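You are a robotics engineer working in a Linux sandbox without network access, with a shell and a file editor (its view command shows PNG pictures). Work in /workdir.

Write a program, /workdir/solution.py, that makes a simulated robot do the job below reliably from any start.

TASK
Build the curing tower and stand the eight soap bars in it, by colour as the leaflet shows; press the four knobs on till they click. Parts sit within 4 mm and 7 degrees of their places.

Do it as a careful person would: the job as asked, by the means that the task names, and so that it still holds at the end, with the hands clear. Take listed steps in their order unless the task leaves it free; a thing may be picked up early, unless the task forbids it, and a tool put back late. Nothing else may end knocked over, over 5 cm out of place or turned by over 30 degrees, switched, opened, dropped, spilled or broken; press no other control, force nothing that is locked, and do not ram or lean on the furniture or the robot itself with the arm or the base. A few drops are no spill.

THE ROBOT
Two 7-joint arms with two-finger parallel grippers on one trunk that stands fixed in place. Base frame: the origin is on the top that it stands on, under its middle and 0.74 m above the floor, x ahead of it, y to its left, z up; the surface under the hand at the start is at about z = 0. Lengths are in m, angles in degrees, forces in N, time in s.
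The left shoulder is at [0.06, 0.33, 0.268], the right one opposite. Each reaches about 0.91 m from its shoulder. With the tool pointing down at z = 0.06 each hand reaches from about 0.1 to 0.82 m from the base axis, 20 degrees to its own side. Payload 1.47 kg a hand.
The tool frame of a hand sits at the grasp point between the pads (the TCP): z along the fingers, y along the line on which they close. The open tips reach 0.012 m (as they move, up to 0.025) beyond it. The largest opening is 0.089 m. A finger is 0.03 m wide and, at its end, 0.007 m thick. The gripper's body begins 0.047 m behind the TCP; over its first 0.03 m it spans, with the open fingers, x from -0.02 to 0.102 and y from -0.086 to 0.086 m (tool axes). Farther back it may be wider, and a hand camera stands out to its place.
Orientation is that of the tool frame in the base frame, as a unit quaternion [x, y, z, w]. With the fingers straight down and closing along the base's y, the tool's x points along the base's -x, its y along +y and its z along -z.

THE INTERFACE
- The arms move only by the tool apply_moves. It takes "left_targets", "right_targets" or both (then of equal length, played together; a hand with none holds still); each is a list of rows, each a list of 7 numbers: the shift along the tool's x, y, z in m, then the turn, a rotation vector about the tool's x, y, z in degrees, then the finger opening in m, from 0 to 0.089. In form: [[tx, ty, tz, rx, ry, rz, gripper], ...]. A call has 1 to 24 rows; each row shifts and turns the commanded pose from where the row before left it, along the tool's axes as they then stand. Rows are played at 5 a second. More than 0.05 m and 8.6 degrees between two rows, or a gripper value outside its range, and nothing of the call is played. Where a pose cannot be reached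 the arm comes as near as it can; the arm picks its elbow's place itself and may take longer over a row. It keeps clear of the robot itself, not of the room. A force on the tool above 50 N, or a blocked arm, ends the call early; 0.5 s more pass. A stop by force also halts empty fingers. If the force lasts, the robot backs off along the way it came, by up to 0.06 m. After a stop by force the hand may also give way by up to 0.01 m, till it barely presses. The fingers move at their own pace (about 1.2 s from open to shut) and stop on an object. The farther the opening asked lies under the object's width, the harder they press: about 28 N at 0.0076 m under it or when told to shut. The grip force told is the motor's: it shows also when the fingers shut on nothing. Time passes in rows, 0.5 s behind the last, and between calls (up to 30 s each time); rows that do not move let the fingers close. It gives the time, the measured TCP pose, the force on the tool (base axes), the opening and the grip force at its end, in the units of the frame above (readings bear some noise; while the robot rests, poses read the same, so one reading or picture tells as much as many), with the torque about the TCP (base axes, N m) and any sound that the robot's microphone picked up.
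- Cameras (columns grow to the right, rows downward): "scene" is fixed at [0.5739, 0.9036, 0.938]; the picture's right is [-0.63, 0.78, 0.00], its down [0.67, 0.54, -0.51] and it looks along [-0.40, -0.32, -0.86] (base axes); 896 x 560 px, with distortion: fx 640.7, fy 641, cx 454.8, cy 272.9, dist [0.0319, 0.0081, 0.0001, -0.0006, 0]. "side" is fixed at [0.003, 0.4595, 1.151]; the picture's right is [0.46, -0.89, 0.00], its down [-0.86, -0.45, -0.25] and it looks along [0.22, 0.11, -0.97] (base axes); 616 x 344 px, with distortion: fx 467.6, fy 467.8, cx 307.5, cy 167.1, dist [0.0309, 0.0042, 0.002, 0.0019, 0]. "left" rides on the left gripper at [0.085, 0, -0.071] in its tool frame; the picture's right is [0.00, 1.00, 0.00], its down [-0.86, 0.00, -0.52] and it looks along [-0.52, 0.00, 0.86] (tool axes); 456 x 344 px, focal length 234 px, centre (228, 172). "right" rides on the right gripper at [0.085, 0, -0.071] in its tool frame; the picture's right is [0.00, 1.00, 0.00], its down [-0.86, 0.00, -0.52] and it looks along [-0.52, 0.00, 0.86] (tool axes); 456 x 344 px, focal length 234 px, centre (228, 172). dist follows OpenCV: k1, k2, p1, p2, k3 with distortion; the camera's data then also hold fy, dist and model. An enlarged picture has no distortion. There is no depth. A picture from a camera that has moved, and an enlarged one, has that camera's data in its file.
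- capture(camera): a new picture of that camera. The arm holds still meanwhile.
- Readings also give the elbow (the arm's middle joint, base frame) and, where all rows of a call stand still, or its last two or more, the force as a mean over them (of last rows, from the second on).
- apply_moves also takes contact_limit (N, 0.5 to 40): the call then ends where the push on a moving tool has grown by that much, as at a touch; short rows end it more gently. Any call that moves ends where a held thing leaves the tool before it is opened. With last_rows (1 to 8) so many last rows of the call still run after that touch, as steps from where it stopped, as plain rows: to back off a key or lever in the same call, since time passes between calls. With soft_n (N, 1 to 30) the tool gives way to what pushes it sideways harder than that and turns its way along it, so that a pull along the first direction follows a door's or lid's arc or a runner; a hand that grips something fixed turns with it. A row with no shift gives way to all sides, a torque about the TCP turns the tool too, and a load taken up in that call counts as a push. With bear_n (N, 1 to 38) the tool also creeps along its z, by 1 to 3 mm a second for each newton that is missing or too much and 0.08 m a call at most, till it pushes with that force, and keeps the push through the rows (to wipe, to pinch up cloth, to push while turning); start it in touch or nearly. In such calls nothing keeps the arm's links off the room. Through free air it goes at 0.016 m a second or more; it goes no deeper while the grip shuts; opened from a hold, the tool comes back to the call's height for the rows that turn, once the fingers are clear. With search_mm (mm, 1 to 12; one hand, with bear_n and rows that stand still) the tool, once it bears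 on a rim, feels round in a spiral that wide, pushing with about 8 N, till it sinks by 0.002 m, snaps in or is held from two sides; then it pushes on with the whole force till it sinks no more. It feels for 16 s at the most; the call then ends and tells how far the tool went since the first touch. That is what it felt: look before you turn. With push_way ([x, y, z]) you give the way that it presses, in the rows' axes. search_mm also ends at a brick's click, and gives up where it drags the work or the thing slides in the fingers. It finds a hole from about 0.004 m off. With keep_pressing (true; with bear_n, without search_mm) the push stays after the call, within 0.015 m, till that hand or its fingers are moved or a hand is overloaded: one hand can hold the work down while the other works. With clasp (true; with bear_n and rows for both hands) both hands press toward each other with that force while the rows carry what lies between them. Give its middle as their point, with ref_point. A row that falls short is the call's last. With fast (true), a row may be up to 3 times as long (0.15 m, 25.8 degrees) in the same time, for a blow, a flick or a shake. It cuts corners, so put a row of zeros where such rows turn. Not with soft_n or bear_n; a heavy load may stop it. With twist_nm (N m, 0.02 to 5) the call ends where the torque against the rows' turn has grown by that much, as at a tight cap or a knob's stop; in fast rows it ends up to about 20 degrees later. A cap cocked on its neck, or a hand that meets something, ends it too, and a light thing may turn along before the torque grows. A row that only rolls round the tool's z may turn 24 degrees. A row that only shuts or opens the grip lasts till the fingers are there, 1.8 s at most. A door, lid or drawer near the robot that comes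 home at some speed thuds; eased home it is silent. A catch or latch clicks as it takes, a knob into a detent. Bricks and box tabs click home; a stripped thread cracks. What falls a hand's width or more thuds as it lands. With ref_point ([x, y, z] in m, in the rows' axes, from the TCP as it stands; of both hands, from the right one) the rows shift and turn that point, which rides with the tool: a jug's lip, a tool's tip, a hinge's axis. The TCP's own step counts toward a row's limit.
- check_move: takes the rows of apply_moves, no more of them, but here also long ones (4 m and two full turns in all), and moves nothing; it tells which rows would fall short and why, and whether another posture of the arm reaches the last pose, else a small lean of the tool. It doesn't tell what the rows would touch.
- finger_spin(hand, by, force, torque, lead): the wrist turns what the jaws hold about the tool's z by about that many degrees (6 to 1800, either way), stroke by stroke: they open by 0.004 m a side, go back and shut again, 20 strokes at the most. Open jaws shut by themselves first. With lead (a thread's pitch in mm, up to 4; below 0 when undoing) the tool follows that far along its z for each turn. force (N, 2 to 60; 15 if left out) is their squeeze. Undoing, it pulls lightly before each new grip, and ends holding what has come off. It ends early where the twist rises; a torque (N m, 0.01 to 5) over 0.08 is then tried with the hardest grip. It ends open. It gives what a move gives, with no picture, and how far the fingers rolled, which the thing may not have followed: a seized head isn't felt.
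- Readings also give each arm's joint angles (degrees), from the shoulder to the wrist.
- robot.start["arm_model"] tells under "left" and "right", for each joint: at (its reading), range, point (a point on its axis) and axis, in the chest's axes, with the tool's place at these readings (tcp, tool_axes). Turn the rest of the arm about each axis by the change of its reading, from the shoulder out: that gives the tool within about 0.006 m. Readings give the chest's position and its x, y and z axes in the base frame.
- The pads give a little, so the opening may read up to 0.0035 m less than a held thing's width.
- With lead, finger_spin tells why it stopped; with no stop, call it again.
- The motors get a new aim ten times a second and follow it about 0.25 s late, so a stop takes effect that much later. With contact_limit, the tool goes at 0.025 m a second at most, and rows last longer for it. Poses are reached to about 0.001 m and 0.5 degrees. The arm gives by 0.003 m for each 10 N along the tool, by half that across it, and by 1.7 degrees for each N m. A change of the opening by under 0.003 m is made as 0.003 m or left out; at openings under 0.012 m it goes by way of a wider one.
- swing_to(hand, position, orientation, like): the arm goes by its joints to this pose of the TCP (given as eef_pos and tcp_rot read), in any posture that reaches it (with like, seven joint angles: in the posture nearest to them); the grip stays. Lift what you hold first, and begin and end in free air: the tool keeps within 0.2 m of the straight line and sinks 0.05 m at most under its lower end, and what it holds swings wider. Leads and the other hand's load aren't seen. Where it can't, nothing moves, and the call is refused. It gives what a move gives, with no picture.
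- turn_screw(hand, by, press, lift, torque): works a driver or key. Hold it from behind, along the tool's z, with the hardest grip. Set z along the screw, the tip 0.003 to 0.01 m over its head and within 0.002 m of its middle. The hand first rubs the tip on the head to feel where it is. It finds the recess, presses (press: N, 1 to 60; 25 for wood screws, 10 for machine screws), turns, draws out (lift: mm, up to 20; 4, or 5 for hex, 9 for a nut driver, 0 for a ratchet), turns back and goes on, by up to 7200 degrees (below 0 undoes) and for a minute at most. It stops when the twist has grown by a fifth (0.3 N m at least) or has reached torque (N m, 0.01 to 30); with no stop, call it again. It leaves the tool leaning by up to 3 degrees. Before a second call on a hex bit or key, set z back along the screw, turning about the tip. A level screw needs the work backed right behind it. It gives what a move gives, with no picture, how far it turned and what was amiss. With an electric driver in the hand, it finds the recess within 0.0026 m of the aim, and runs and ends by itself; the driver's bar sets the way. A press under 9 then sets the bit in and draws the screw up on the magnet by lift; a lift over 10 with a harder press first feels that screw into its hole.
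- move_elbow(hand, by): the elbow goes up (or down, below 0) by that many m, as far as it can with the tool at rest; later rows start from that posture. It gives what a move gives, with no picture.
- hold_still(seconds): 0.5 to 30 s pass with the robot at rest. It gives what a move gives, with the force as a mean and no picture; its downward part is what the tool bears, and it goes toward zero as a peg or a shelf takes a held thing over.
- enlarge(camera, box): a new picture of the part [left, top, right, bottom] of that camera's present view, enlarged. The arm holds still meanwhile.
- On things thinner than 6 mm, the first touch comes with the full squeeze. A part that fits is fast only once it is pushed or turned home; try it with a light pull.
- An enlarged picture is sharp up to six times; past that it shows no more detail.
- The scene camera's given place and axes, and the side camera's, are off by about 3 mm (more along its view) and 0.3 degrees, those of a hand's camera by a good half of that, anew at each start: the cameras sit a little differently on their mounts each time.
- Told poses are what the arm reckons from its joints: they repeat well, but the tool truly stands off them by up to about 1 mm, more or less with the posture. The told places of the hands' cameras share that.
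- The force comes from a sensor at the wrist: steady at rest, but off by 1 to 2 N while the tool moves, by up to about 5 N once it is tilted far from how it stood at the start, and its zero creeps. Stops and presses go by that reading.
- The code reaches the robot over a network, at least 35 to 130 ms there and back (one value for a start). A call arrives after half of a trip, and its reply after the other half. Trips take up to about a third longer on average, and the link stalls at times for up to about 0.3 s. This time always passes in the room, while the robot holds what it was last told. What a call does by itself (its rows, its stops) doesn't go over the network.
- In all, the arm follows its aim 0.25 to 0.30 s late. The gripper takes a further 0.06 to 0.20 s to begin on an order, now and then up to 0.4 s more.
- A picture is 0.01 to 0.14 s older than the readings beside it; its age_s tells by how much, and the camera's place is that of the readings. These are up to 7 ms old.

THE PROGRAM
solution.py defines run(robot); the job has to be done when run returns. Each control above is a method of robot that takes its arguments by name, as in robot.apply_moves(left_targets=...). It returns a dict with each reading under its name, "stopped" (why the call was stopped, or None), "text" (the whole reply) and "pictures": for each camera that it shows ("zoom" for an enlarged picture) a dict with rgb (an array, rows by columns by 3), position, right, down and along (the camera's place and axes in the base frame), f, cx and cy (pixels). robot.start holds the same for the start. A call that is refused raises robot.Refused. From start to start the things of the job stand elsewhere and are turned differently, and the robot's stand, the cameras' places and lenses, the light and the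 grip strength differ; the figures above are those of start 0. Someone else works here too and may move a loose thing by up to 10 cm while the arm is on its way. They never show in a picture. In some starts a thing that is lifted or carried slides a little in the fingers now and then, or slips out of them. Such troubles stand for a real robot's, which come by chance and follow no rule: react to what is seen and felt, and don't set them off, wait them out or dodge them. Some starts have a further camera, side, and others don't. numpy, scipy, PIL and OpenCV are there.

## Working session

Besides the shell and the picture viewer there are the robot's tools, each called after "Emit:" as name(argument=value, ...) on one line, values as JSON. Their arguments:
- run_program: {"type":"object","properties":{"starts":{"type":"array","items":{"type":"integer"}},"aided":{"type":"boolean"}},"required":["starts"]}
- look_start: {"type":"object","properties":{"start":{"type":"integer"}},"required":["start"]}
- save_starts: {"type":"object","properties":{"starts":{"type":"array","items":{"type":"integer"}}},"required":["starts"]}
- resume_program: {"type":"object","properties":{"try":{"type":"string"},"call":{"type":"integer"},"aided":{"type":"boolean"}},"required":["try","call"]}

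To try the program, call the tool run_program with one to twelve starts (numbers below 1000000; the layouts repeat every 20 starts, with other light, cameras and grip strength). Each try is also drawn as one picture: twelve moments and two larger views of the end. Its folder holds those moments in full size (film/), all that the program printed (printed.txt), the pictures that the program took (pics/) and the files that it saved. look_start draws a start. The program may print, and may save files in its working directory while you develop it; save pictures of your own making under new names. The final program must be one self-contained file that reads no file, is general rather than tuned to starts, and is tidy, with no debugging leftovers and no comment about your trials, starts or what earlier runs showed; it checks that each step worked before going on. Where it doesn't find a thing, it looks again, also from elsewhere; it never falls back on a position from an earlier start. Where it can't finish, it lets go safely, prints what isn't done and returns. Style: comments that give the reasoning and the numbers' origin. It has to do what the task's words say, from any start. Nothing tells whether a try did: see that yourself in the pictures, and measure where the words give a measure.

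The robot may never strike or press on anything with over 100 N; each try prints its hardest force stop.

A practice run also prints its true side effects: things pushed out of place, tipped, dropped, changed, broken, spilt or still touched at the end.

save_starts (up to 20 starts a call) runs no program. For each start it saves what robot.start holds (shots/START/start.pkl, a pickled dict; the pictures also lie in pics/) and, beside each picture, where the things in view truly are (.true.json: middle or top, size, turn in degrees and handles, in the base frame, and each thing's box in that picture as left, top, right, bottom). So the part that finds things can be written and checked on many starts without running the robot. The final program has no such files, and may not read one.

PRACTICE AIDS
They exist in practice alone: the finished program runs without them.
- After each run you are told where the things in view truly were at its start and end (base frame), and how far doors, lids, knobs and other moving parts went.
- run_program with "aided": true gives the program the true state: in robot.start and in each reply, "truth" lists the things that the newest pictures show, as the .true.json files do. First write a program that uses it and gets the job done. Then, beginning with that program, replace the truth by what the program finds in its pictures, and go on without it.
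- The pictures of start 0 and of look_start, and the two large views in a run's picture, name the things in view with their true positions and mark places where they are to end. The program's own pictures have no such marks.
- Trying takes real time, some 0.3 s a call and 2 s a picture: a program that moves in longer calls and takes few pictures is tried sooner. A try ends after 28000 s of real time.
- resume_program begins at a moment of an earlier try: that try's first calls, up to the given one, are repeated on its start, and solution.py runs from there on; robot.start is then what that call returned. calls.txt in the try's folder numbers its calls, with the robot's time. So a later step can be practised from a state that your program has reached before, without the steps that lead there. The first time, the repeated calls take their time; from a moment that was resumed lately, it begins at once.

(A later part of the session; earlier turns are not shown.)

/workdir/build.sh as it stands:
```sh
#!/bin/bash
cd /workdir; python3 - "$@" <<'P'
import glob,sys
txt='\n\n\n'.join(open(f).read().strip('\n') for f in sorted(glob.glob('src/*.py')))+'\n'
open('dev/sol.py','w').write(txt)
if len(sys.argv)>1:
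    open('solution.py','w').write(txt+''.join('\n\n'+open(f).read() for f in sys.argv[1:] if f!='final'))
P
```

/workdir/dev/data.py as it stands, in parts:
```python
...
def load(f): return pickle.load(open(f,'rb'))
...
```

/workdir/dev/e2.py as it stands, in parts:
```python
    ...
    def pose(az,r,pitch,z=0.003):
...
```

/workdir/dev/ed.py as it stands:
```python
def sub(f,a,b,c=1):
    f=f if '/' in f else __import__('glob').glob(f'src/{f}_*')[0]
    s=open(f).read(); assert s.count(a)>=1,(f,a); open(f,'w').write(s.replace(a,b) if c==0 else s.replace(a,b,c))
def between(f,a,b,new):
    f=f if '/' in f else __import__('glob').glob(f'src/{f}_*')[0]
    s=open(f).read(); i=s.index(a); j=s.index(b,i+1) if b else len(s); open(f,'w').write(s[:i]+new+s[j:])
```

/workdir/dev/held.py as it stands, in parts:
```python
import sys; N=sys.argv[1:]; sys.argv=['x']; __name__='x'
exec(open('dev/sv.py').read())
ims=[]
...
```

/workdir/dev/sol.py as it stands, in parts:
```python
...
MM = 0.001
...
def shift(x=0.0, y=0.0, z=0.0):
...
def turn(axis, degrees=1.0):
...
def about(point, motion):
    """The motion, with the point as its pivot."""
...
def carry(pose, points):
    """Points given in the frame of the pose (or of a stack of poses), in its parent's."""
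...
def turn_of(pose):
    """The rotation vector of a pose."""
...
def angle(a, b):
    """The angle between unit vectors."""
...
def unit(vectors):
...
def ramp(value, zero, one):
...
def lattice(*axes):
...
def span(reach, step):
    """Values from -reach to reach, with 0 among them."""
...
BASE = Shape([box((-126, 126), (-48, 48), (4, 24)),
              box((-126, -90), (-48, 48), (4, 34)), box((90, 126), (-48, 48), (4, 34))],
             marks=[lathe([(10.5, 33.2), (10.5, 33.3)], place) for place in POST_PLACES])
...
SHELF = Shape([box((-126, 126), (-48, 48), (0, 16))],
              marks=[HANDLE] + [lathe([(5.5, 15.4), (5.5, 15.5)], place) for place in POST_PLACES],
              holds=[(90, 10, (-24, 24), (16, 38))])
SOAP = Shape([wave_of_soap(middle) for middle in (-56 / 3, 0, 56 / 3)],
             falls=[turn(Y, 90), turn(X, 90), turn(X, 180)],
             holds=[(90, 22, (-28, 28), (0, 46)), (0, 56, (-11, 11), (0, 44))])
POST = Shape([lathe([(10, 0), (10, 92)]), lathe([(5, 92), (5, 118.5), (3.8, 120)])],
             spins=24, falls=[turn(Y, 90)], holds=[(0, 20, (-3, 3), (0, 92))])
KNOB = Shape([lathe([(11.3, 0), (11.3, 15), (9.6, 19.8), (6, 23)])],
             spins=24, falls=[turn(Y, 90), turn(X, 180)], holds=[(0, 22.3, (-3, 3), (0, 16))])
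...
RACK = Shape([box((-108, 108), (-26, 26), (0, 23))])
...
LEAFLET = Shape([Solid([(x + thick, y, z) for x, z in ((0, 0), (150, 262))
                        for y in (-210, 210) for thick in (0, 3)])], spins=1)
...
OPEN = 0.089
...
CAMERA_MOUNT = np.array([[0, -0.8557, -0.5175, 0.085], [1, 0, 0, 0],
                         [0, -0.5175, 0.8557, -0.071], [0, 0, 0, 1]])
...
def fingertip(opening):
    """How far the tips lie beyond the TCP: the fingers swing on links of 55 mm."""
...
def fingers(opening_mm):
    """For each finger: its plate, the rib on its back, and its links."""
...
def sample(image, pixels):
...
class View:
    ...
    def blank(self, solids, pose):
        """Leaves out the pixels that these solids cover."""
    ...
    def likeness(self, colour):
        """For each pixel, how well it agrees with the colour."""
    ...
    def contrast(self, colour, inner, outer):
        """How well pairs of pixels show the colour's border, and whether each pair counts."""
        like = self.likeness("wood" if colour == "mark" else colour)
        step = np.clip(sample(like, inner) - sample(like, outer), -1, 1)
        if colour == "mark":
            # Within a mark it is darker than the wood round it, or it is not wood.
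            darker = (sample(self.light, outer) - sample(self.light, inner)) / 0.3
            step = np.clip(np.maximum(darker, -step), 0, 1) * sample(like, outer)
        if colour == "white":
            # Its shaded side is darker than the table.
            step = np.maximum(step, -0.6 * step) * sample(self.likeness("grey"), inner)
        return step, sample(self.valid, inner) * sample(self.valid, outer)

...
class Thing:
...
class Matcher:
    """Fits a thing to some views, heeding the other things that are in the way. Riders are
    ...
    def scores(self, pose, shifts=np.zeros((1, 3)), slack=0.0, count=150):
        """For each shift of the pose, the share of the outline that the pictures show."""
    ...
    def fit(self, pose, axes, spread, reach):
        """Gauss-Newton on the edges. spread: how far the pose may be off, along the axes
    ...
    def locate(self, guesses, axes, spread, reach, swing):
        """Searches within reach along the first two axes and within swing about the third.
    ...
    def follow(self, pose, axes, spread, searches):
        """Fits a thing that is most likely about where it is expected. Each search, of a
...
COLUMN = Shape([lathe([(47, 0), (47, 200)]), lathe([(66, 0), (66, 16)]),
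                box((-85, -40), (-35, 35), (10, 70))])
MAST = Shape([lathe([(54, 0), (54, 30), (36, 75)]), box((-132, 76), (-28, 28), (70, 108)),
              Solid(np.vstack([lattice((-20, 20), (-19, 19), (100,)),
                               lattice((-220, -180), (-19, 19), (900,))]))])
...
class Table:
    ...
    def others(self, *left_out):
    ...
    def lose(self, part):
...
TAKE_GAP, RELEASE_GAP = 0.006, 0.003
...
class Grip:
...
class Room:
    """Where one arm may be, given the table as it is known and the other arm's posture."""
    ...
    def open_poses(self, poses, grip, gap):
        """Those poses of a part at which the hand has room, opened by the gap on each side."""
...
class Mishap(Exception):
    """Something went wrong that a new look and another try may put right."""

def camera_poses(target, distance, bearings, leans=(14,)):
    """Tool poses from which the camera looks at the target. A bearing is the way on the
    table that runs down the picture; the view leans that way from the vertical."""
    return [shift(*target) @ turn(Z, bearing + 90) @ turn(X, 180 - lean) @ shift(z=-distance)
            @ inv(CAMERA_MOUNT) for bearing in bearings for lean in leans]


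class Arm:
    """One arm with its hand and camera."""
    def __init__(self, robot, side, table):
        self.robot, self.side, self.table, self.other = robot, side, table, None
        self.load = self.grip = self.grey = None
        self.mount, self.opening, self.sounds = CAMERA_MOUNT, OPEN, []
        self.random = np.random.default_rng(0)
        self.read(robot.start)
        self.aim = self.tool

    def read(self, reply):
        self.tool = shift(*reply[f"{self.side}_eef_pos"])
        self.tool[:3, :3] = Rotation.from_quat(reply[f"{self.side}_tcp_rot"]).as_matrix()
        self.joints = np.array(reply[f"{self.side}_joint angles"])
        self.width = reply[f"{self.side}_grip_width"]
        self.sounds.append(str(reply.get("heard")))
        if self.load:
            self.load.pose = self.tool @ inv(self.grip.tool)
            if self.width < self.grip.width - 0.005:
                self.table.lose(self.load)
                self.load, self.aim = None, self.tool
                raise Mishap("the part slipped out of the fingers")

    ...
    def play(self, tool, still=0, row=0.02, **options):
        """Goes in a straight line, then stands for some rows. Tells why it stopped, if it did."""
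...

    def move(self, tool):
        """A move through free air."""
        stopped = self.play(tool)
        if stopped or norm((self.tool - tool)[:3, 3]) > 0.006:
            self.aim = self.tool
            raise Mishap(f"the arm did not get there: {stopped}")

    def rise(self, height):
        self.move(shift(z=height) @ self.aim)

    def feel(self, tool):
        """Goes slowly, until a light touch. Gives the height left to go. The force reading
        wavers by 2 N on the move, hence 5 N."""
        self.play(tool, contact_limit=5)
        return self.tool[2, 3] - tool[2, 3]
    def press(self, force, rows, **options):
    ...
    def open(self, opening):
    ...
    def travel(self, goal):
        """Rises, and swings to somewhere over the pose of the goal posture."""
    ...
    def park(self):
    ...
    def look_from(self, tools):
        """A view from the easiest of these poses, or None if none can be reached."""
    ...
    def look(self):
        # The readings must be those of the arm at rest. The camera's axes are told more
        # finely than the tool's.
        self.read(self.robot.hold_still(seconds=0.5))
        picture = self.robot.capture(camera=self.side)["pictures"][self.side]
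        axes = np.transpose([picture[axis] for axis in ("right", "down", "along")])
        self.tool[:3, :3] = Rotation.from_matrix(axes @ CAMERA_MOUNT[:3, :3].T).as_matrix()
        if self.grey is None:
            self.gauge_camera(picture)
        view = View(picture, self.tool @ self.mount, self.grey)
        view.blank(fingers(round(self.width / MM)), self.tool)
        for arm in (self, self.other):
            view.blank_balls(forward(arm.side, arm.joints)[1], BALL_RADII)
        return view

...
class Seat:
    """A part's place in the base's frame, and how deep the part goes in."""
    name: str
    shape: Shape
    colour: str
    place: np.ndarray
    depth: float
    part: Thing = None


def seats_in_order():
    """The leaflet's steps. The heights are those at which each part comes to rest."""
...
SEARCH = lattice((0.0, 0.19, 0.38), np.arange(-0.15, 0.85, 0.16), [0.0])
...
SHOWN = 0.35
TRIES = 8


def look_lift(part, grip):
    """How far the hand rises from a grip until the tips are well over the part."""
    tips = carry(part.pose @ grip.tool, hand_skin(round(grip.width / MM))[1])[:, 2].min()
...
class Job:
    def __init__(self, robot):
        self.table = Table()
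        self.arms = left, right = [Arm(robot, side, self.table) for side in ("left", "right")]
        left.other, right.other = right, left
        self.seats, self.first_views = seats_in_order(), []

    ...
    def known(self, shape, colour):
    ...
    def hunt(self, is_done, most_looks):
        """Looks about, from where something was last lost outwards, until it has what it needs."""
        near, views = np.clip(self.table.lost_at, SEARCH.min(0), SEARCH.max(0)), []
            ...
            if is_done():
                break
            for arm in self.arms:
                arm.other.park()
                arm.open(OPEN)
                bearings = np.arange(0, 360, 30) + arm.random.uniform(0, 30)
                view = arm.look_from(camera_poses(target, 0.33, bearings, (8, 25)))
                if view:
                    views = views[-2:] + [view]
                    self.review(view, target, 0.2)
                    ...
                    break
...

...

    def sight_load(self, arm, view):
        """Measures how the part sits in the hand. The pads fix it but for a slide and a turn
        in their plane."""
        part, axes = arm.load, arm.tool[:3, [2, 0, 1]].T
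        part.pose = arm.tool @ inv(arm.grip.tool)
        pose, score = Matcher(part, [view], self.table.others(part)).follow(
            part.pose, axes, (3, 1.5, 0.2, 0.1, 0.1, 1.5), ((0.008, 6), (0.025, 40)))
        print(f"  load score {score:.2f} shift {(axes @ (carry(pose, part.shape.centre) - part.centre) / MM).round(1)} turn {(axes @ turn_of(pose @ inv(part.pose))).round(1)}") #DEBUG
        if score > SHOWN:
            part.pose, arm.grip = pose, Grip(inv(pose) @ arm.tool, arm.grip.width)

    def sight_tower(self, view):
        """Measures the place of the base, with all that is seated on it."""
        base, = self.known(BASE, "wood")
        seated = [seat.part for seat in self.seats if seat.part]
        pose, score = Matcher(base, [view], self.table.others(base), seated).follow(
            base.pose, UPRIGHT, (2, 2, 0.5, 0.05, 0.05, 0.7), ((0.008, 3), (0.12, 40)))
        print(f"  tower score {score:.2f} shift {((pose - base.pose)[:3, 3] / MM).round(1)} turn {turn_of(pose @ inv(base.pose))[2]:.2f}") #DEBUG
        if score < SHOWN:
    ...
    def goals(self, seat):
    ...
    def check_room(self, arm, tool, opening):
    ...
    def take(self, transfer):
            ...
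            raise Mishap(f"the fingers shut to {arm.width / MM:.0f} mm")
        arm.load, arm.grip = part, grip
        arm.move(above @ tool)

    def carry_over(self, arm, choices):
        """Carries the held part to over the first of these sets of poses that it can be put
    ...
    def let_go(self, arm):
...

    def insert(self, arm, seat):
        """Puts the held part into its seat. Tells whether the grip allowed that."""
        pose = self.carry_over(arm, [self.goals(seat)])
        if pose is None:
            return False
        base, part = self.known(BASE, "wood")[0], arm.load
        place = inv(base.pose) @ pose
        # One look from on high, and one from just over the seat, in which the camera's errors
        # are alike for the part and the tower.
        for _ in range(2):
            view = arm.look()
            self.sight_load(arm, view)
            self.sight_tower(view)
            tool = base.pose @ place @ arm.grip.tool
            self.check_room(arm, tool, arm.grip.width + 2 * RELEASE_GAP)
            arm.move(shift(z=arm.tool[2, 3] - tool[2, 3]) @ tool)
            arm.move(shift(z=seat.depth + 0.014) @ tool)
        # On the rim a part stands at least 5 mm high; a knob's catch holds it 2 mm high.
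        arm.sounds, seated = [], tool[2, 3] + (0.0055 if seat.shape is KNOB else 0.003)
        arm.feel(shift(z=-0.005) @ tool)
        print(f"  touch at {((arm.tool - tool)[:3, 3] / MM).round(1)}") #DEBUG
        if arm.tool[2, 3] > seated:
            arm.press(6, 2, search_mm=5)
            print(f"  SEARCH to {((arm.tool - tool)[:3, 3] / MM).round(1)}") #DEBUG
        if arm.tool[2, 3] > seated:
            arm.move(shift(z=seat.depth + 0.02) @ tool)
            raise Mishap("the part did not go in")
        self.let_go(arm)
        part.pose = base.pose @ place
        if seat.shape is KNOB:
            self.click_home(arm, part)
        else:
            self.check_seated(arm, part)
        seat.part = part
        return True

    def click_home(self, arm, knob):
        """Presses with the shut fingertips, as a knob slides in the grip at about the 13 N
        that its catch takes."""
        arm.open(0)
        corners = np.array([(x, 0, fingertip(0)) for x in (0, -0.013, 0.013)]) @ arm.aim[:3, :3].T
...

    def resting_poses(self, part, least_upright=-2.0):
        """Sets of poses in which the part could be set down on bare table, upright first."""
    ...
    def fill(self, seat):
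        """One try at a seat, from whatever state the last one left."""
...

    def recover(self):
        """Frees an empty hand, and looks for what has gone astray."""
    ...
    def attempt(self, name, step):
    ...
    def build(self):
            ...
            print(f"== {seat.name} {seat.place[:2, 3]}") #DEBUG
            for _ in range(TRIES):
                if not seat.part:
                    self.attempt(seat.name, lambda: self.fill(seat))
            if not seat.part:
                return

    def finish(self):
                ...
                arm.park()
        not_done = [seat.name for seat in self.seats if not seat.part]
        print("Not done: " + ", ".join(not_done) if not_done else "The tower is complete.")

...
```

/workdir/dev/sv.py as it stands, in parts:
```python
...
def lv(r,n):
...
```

```bash
cd /workdir && python3 - <<'E'
exec(open('dev/ed.py').read())
sub('d','''        like = self.likeness("wood" if colour == "mark" else colour)
''','''        if colour == "any":
            inside, outside = sample(self.rgb, inner) + 8, sample(self.rgb, outer) + 8
            step = ramp(norm(np.log(inside / outside), axis=-1), 0.1, 0.35)
            return step, sample(self.valid, inner) * sample(self.valid, outer)
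        like = self.likeness("wood" if colour == "mark" else colour)
''')
sub('h','''        view.blank(fingers(round(self.width / MM)), self.tool)
''','''        # The pads are left in where they are the background to a held part.
        view.blank(fingers(round(self.width / MM) + 12 * bool(self.load)), self.tool)
''')
E
./build.sh; cat > dev/t20.py <<'E'
import sys; ARG=sys.argv[1:]; sys.argv=['x']; __name__='x'
exec(open('dev/sv.py').read())
def remask(v):
    v.valid=np.pad(np.ones(np.subtract(v.light.shape,4),np.float32),2); v.blank(fingers(round(v.d['width']/MM)+12),v.tool)
for r in ARG:
  for f in sorted(glob.glob(f'runs/{r}*/v*.pkl')):
    n=int(f[-7:-4]); v=lv(r,n)
    if not v.load or not v.d['truth']: continue
    remask(v); L=v.load
    o=min(v.d['truth'],key=lambda o:norm(o['centre']-L.centre))
    y=v.tool[:3,1]; down=unit(y*y[2]-Z); axes=np.array([down,np.cross(y,down),y])
    line=f"{r} {n} {L.colour[:4]} true {(axes@(o['centre']-L.centre)/MM)[:2].round(1)} t{o['tilt']} prior t{angle(L.pose[:3,2],Z):.0f}"
    for col in (L.colour,'any'):
        M=Matcher(Thing(L.shape,col,L.pose),[v],[t for t in v.things if t is not L])
        p=M.fit(L.pose,axes,(4,.7,.2,.1,.1,1),.003); q,s=M.locate([L.pose],axes,(5,5,.2,.1,.1,8),.012,35)
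        for P,S in ((p,M.scores(p)[0]),(q,s)): line+=f" |{S:.2f} {(axes@(carry(P,L.shape.centre)-L.centre)/MM)[:2].round(1)} t{angle(P[:3,2],Z):.0f}"
    if n<56: print(line.replace('  ',' '))
E
python3 dev/t20.py 015 016 | grep -v '^015 [234][0-9] brow'
```

```text
015 8 purp true [-0.7 0.3] t0 prior t0 |0.46 [ 0.2 -0.2] t0 |0.56 [-4. 0.] t30 |0.98 [ 0.4 -0.3] t0 |0.93 [ 1.4 -1. ] t4
015 9 purp true [-1.4 1.5] t3 prior t0 |0.45 [-0.6 0.4] t0 |0.62 [-6.6 -0.4] t32 |0.93 [ 0.1 -0.2] t0 |0.85 [0.3 2.2] t15
015 12 gree true [4.8 0.3] t0 prior t0 |0.40 [ 4.4 -0.3] t0 |0.44 [ 6. -2.2] t5 |0.84 [-1.5 -0.8] t0 |0.95 [ 7. -1.6] t0
015 13 gree true [-2.3 1.9] t0 prior t0 |0.55 [0.1 0.1] t0 |0.65 [-2.4 0.2] t8 |0.98 [-0.1 0.2] t0 |0.98 [0.2 0.6] t2
015 16 gree true [-0.4 0.4] t0 prior t0 |0.53 [-0.4 -0.3] t0 |0.38 [-1.5 -1.2] t13 |0.96 [ 1.3 -0.7] t0 |0.94 [ 0.7 -2.2] t3
015 17 gree true [-2.4 1.7] t2 prior t0 |0.59 [ 0.1 -0.1] t0 |0.66 [-0.2 -0.2] t1 |0.97 [ 0. -0.1] t0 |0.85 [1.9 0.1] t12
015 20 purp true [-0.4 0.6] t0 prior t0 |0.46 [ 0.2 -0.2] t0 |0.38 [-2.4 -0.5] t10 |0.94 [ 0.3 -0.4] t0 |0.88 [-5. -1.] t6
015 21 purp true [-1.2 2. ] t0 prior t0 |0.51 [ 0.1 -0. ] t0 |0.44 [-1.5 -1.3] t9 |0.87 [ 0.2 -0.1] t0 |0.72 [1.8 1.9] t16
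016 8 purp true [-0.8 2.2] t0 prior t0 |0.53 [ 0.1 -0.1] t0 |0.55 [-1.2 -3.6] t11 |0.95 [ 0.2 -0.1] t0 |0.74 [4.6 1.8] t26
016 9 purp true [-0.1 1.4] t0 prior t0 |0.47 [0. 0.1] t0 |0.54 [-1.2 -3.9] t10 |0.91 [0. 0.2] t0 |0.93 [0.3 0.3] t2
016 14 gree true [-0.7 0.5] t0 prior t0 |0.39 [-0.3 -0.2] t0 |0.42 [-2.2 6.3] t34 |0.94 [-0.2 -0.4] t0 |0.95 [ 0.7 -0.4] t3
016 15 gree true [0.2 0.6] t0 prior t0 |0.39 [ 0.1 -0.1] t0 |0.32 [-0.6 4. ] t36 |0.93 [ 0.2 -0.2] t0 |0.66 [5.3 8.5] t12
016 18 gree true [-0.4 0.9] t0 prior t0 |0.42 [-0.5 -0. ] t0 |0.41 [-3.4 -0.1] t12 |0.96 [-0.2 -0.4] t0 |0.90 [-3.5 -1.8] t8
016 19 gree true [-0.5 1. ] t0 prior t0 |0.41 [ 0.1 -0.2] t0 |0.45 [ -2. -10.] t34 |0.89 [ 0.2 -0.3] t0 |0.76 [12.  0.8] t27
016 22 gree true [-1.6 -3.6] t24 prior t0 |0.31 [ 2.8 -0.1] t0 |0.70 [ 0.5 -6. ] t23 |0.70 [ 2.9 -0.5] t0 |0.73 [-6.  3.2] t38
016 23 gree true [-8.7 6.5] t20 prior t0 |0.52 [0.1 0.1] t0 |0.68 [-6.2 3.8] t17 |0.70 [0. 0.1] t0 |0.83 [-5.7 4.3] t13
016 26 gree true [-0.5 -3.3] t21 prior t0 |0.27 [ 2.7 -0.1] t0 |0.63 [ 1.4 -5.9] t19 |0.68 [ 2.7 -0.1] t0 |0.78 [-0.5 -7. ] t39
016 27 gree true [-9.7 2.9] t26 prior t0 |0.49 [0. 0.1] t0 |0.74 [-7.9 1.6] t25 |0.69 [-0.  0.1] t0 |0.96 [-9.5 -2.4] t38
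016 30 purp true [-1. 1.] t0 prior t0 |0.48 [-0.1 -0. ] t0 |0.43 [-3.8 0.5] t13 |0.96 [ 0. -0.] t0 |0.82 [-4.3 0.5] t37
016 31 purp true [-0.5 1.3] t0 prior t0 |0.52 [0. 0.] t0 |0.48 [-2.3 0.1] t8 |0.90 [ 0.2 -0.1] t0 |0.89 [ 2.8 -2. ] t7
016 34 brow true [-0.2 0.4] t0 prior t0 |0.63 [ 0.4 -0.3] t1 |0.65 [ 1.2 -1.4] t0 |0.95 [ 0.5 -0.4] t0 |0.95 [ 1.2 -1.5] t0
016 35 brow true [-0.3 1.5] t1 prior t0 |0.61 [ 0.1 -0.2] t0 |0.61 [ 1.6 -1.6] t2 |0.91 [ 0.3 -0.3] t0 |0.95 [ 3. -1.2] t7
016 38 brow true [-0.3 1.1] t0 prior t0 |0.67 [ 0.7 -0.3] t0 |0.70 [ 1.4 -1.8] t1 |0.99 [ 0.8 -0.4] t0 |0.99 [ 0.9 -0.8] t1
016 39 brow true [-0.9 2.4] t0 prior t0 |0.62 [-0.3 -0.1] t1 |0.63 [ 0.4 -1.1] t2 |0.97 [-0.2 -0.1] t1 |0.98 [0.4 1.1] t7
016 42 brow true [-0.5 1. ] t0 prior t0 |0.55 [ 0.6 -0.3] t0 |0.60 [ 2.1 -2.3] t1 |0.96 [ 0.8 -0.5] t0 |0.97 [ 1.9 -2. ] t1
016 43 brow true [-1.4 1.5] t0 prior t0 |0.48 [ 0.2 -0.2] t0 |0.55 [ 2.4 -0.3] t7 |0.95 [ 0.3 -0.3] t0 |0.94 [-1.6 -0.3] t8
016 46 brow true [-0.4 0.9] t0 prior t0 |0.67 [ 0.1 -0.4] t0 |0.67 [ 1.4 -2. ] t1 |0.99 [ 0.2 -0.5] t0 |1.00 [ 0.8 -1.2] t1
016 47 brow true [-0.6 1.3] t0 prior t0 |0.56 [ 0.3 -0.3] t0 |0.63 [ 2.7 -0.5] t7 |0.95 [ 0.4 -0.2] t0 |0.97 [2. 0.4] t6
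016 50 wood true [-10.6  0.7] t0 prior t0 |0.59 [0.4 0.2] t0 |0.59 [0.3 0.3] t0 |0.71 [0.4 0.2] t0 |0.71 [0.4 0.3] t0
016 51 wood true [-11.4  0.4] t0 prior t0 |0.60 [-0. -0.] t0 |0.59 [-0.1 -0. ] t0 |0.70 [-0.  0.1] t0 |0.70 [-0.1 0.1] t0
016 54 whit true [119.2  0.8] t0 prior t0 |0.14 [-2.5 0. ] t0 |0.50 [-10.7 -13.9] t8 |0.76 [ 0.8 -0.2] t0 |0.82 [-0.1 1.4] t31
016 55 whit true [85. -0.4] t0 prior t0 |0.12 [0.9 0.1] t0 |0.13 [-11.7 -15.2] t27 |0.78 [ 0.9 -0. ] t0 |0.81 [-8.9 11.5] t29
```

```bash
cd /workdir && python3 - <<'E'
exec(open('dev/ed.py').read())
between('i','    def sight_load(','    def sight_tower(','''    def sight_load(self, arm, view):
        """Measures how the part sits in the hand. It can only have slid down between the pads
        and turned about them; the less of that explains the picture, the better. Its colour
        is of no use here, as it lies in the hand's shade and shines on the pads."""
        part, closing = arm.load, arm.tool[:3, 1]
        held = Thing(part.shape, "any", arm.tool @ inv(arm.grip.tool))
        down, pads = unit(closing * closing[2] - Z), carry(arm.tool, 0.012 * Z)
        axes = np.array([down, np.cross(closing, down), closing])
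        matcher, found = Matcher(held, [view], self.table.others(part)), []
        for slide, swing in lattice(np.arange(0, 0.017, 0.004), span(24, 8)):
            guess = shift(*slide * down) @ about(pads, turn(closing, swing)) @ held.pose
            pose = matcher.fit(guess, axes, (3, 0.7, 0.2, 0.1, 0.1, 1 + abs(swing) / 4), 0.003)
            found.append((matcher.scores(pose)[0] - 3 * slide - 0.015 * abs(swing) ** 0.7, pose))
        score, pose = max(found, key=lambda entry: entry[0])
        print(f"  load score {score:.2f} shift {(axes @ (carry(pose, part.shape.centre) - held.centre) / MM).round(1)} turn {(axes @ turn_of(pose @ inv(held.pose)))[2].round(1)}") #DEBUG
        part.pose, arm.grip = pose, Grip(inv(pose) @ arm.tool, arm.grip.width)

''')
sub('i','''    part: Thing = None
''','''    part: Thing = None
    done: bool = False
''')
between('i','    def insert(','    def resting_poses(','''    def insert(self, arm, seat):
        """Puts the held part into its seat. Tells whether the grip allowed that."""
        pose = self.carry_over(arm, [self.goals(seat)])
        if pose is None:
            return False
        base, part = self.known(BASE, "wood")[0], arm.load
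        place = inv(base.pose) @ pose
        # One look from on high, and one from just over the seat, in which the camera's errors
        # are alike for the part and the tower.
        for _ in range(2):
            view = arm.look()
            self.sight_load(arm, view)
            self.sight_tower(view)
            tool = base.pose @ place @ arm.grip.tool
            self.check_room(arm, tool, arm.grip.width + 2 * RELEASE_GAP)
            arm.move(shift(z=arm.tool[2, 3] - tool[2, 3]) @ tool)
            arm.move(shift(z=seat.depth + 0.014) @ tool)
        # A knob's catch holds it 3 mm high. Any part stands higher still on its seat's rim.
        home = tool[2, 3] + 0.003 * (seat.shape is KNOB)
        arm.feel(shift(z=-0.008) @ tool)
        print(f"  touch at {((arm.tool - tool)[:3, 3] / MM).round(1)}") #DEBUG
        if arm.tool[2, 3] > home + 0.0015:
            arm.press(6, 2, search_mm=5)
            print(f"  SEARCH to {((arm.tool - tool)[:3, 3] / MM).round(1)}") #DEBUG
        if arm.tool[2, 3] > home + 0.003:
            arm.move(shift(z=seat.depth + 0.02) @ tool)
            raise Mishap("the part did not go in")
        seat.part, part.pose = part, base.pose @ place
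        self.let_go(arm)
        return True

    def click_home(self, seat):
        """Presses with the shut fingertips, as a knob slides in the grip at about the 13 N
        that its catch takes."""
        if any("snap" in arm.sounds for arm in self.arms):
            return
        over = shift(z=0.008) @ seat.part.pose @ KNOB.spins
        for grip, arm in itertools.product(PRESSES, self.arms):
            room = Room(arm)
            spot = room.spot(room.open_poses(over, grip, 0), grip, 0)
            if spot:
                break
        else:
            raise Mishap("the fingertips cannot get at the knob")
        arm.other.park()
        arm.open(0)
        arm.travel(spot.joints)
        tool = spot.pose @ grip.tool
        arm.move(tool)
        arm.feel(shift(z=-0.012) @ tool)
        print(f"  knob top at {((arm.tool - tool)[:3, 3] / MM + (0, 0, 8)).round(1)} tilt {angle(tool[:3, 2], -Z):.0f}") #DEBUG
        for force in (20, 28, 36):
            if "snap" not in arm.sounds:
                arm.press(force, 8)
                print(f"  pressed {force} {((arm.tool - tool)[:3, 3] / MM + (0, 0, 8)).round(1)}") #DEBUG
        arm.move(shift(z=0.03) @ tool)
        if "snap" not in arm.sounds:
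            raise Mishap("the knob did not click")

    def check_seated(self, seat):
        """Looks whether the part sits within 3 mm and 5 degrees; else it counts as loose again."""
        part, arm = seat.part, self.working
        view = None
        if part.shape is SOAP:
            # A bar's lean shows only from its broad side.
            bearings = np.degrees(np.arctan2(*part.pose[1::-1, 0])) + lattice((0, 180), span(30, 15)).sum(1)
            view = arm.look_from(camera_poses(part.centre, 0.2, bearings, (30, 45), above=12))
        view = view or arm.look()
        self.sight_tower(view)
        pose, score = Matcher(part, [view], self.table.others(part)).follow(
            part.pose, part.pose[:3, [1, 2, 0]].T, (2, 1.5, 1, 1, 1, 3), ((0.01, 30),))
        off = inv(part.pose) @ pose
        print(f"  seated score {score:.2f} off {((carry(off, part.shape.centre) - part.shape.centre) / MM).round(1)} {turn_of(off).round(1)}") #DEBUG
        if score < SHOWN:
            seat.part = None
            self.table.lose(part)
            raise Mishap("the part is not in its seat")
        if norm(carry(off, part.shape.centre) - part.shape.centre) > 0.003 or norm(turn_of(off)) > 5:
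            seat.part, part.pose = None, pose
            raise Mishap("the part sits askew")

''')
sub('i','''        arm.load, arm.grip = part, grip
''','''        self.working, arm.load, arm.grip = arm, part, grip
''')
sub('i','''        self.seats, self.first_views = seats_in_order(), []''','''        self.seats, self.first_views, self.working = seats_in_order(), [], left''')
sub('i','''    def recover(self):''','''    def work_on(self, seat):
        if not seat.part:
            self.fill(seat)
        if seat.part:
            (self.click_home if seat.shape is KNOB else self.check_seated)(seat)
            seat.done = True

    def recover(self):''')
sub('i','''            for _ in range(TRIES):
                if not seat.part:
                    self.attempt(seat.name, lambda: self.fill(seat))
            if not seat.part:
                return''','''            for arm in self.arms:
                arm.sounds = ""
            for _ in range(TRIES):
                if not seat.done:
                    self.attempt(seat.name, lambda: self.work_on(seat))
            if not seat.done:
                return''')
sub('i','for seat in self.seats if not seat.part]\n        print(','for seat in self.seats if not seat.done]\n        print(')
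sub('i','''TRIES = 8
''','''TRIES = 8
# The shut fingertips on a knob's top: flat, or else tilted, with their lower corner on it.
PRESSES = [Grip(shift(z=0.023) @ turn(Y, 180 + tilt) @ shift(-0.013 * np.sign(tilt), 0, -fingertip(0)), 0)
           for tilt in (0, 10, -10, 20, -20, 30, -30)]
''')
sub('h','''def camera_poses(target, distance, bearings, leans=(14,)):
    """Tool poses from which the camera looks at the target. A bearing is the way on the
    table that runs down the picture; the view leans that way from the vertical."""
    return [shift(*target) @ turn(Z, bearing + 90) @ turn(X, 180 - lean) @ shift(z=-distance)
            @ inv(CAMERA_MOUNT) for bearing in bearings for lean in leans]''','''def camera_poses(target, distance, bearings, leans=(14,), above=0):
    """Tool poses from which the camera shows the target, some degrees above the picture's
    middle. A bearing is the way on the table that runs down the picture; the camera's axis
    leans that way from the vertical."""
    return [shift(*target) @ turn(Z, bearing + 90) @ turn(X, 180 - lean + above) @ shift(z=-distance)
            @ turn(X, -above) @ inv(CAMERA_MOUNT) for bearing in bearings for lean in leans]''')
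sub('h','CAMERA_MOUNT, OPEN, []','CAMERA_MOUNT, OPEN, ""')
sub('h','self.sounds.append(str(reply.get("heard")))','self.sounds += str(reply.get("heard") or "")')
between('h','    def move(self, tool):','    def rise(','''    def move(self, tool):
        """A move through free air. After a push, the robot's commanded pose may differ from
        the one reckoned here, so a miss is put right once."""
        for _ in range(2):
            stopped = self.play(tool)
            if not stopped and norm((self.tool - tool)[:3, 3]) < 0.002:
                return
            print(f"  MISS {((self.tool - tool)[:3, 3] / MM).round(1)}") #DEBUG
            self.aim = self.tool
            if stopped:
                break
        raise Mishap(f"the arm did not get there: {stopped}")

''')
E
cat > dev/dbg.py <<'E'
import pickle as _pk, time as _tm
_look=Arm.look; _n=[0]
def _lk(self):
    v=_look(self); _n[0]+=1
    nm={BASE:'BASE',SHELF:'SHELF',POST:'POST',KNOB:'KNOB',SOAP:'SOAP',RACK:'RACK',LEAFLET:'LEAFLET',COLUMN:'COLUMN',MAST:'MAST'}
    _pk.dump(dict(pic=self.pic,tool=self.tool,mount=self.mount,grey=self.grey,width=self.width,valid=v.valid>0,joints=self.joints,side=self.side,truth=self.truth,
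        parts=[(nm[t.shape],t.colour,t.pose,t is self.load) for t in self.table.others()]),open(f'v{_n[0]:03d}.pkl','wb'))
    x=''
    if self.load and self.truth:
        c=carry(self.tool@inv(self.grip.tool),self.load.shape.centre)+.011*Z*(self.load.shape is SHELF); o=min(self.truth,key=lambda o:norm(o['centre']-c)); y=self.tool[:3,1]; d=unit(y*y[2]-Z)
        if norm(o['centre']-c)<.03: x=f" TRUE {(np.array([d,np.cross(y,d),y])@(o['centre']-c)/MM).round(1)} tilt {o['tilt']}"
    print(f'  [v{_n[0]} t={self.time:.0f} cpu={_tm.process_time():.0f}]'+x); return v
Arm.look=_lk
_run=run
class _R:
    def __init__(s,r): s.r=r; s.start=r.start; s.Refused=r.Refused; s.log=open('log.txt','w')
    def __getattr__(s,k):
        def f(**kw):
            d=getattr(s.r,k)(**kw)
            s.log.write(f"{k} { {a:(b if 'targets' not in a else (len(b),np.round(np.sum(b,0)[:6],4).tolist(),b[-1][6])) for a,b in kw.items()} }\n    {d['text'][:900]!r}\n"); s.log.flush()
            if 'time_s' in d: Arm.time=d['time_s']
            if k=='capture': Arm.pic=d['pictures'][kw['camera']]; Arm.truth=d.get('truth')
            if d.get('heard'): print('    heard',d['heard'],k)
            if d.get('stopped') and 'contact_limit' not in kw and 'search_mm' not in kw: print('    stopped',k,d['stopped'])
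            return d
        return f
def run(robot):
    _run(_R(robot)); print('\n'*150)
E
./build.sh dev/dbg.py; cat > /tmp/q.py <<'E'
import sys; sys.path.insert(0,'dev')
from sol import *
np.set_printoptions(precision=3,suppress=True)
T=camera_poses(np.zeros(3),.2,[0],(31,),above=12)[0]; print(T); C=T@CAMERA_MOUNT; p=carry(inv(C),np.zeros(3)); print(p[:2]/p[2]*234)
for g in PRESSES: print(carry(g.tool,np.array([[-.015,0,fingertip(0)],[.015,0,fingertip(0)]])).round(4).tolist())
E
python3 /tmp/q.py
```

```text
[[-1.     0.    -0.003  0.02 ]
 [ 0.     1.     0.    -0.   ]
 [ 0.003  0.    -1.     0.118]
 [ 0.     0.     0.     1.   ]]
[  0.    -49.738]
[[0.015, 0.0, 0.023], [-0.015, 0.0, 0.023]]
[[0.0276, 0.0, 0.0181], [-0.002, 0.0, 0.0233]]
[[0.002, 0.0, 0.0233], [-0.0276, 0.0, 0.0181]]
[[0.0263, 0.0, 0.0134], [-0.0019, 0.0, 0.0237]]
[[0.0019, 0.0, 0.0237], [-0.0263, 0.0, 0.0134]]
[[0.0242, 0.0, 0.009], [-0.0017, 0.0, 0.024]]
[[0.0017, 0.0, 0.024], [-0.0242, 0.0, 0.009]]
```

```bash
cd /workdir && sed -i 's/shift(-0.013 \* np.sign(tilt)/shift(0.013 * np.sign(tilt)/' src/i_job.py && ./build.sh dev/dbg.py && python3 /tmp/q.py | tail -3
```

```text
[[0.0263, 0.0, 0.0326], [-0.0019, 0.0, 0.0223]]
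[[0.0017, 0.0, 0.022], [-0.0242, 0.0, 0.037]]
[[0.0242, 0.0, 0.037], [-0.0017, 0.0, 0.022]]
```

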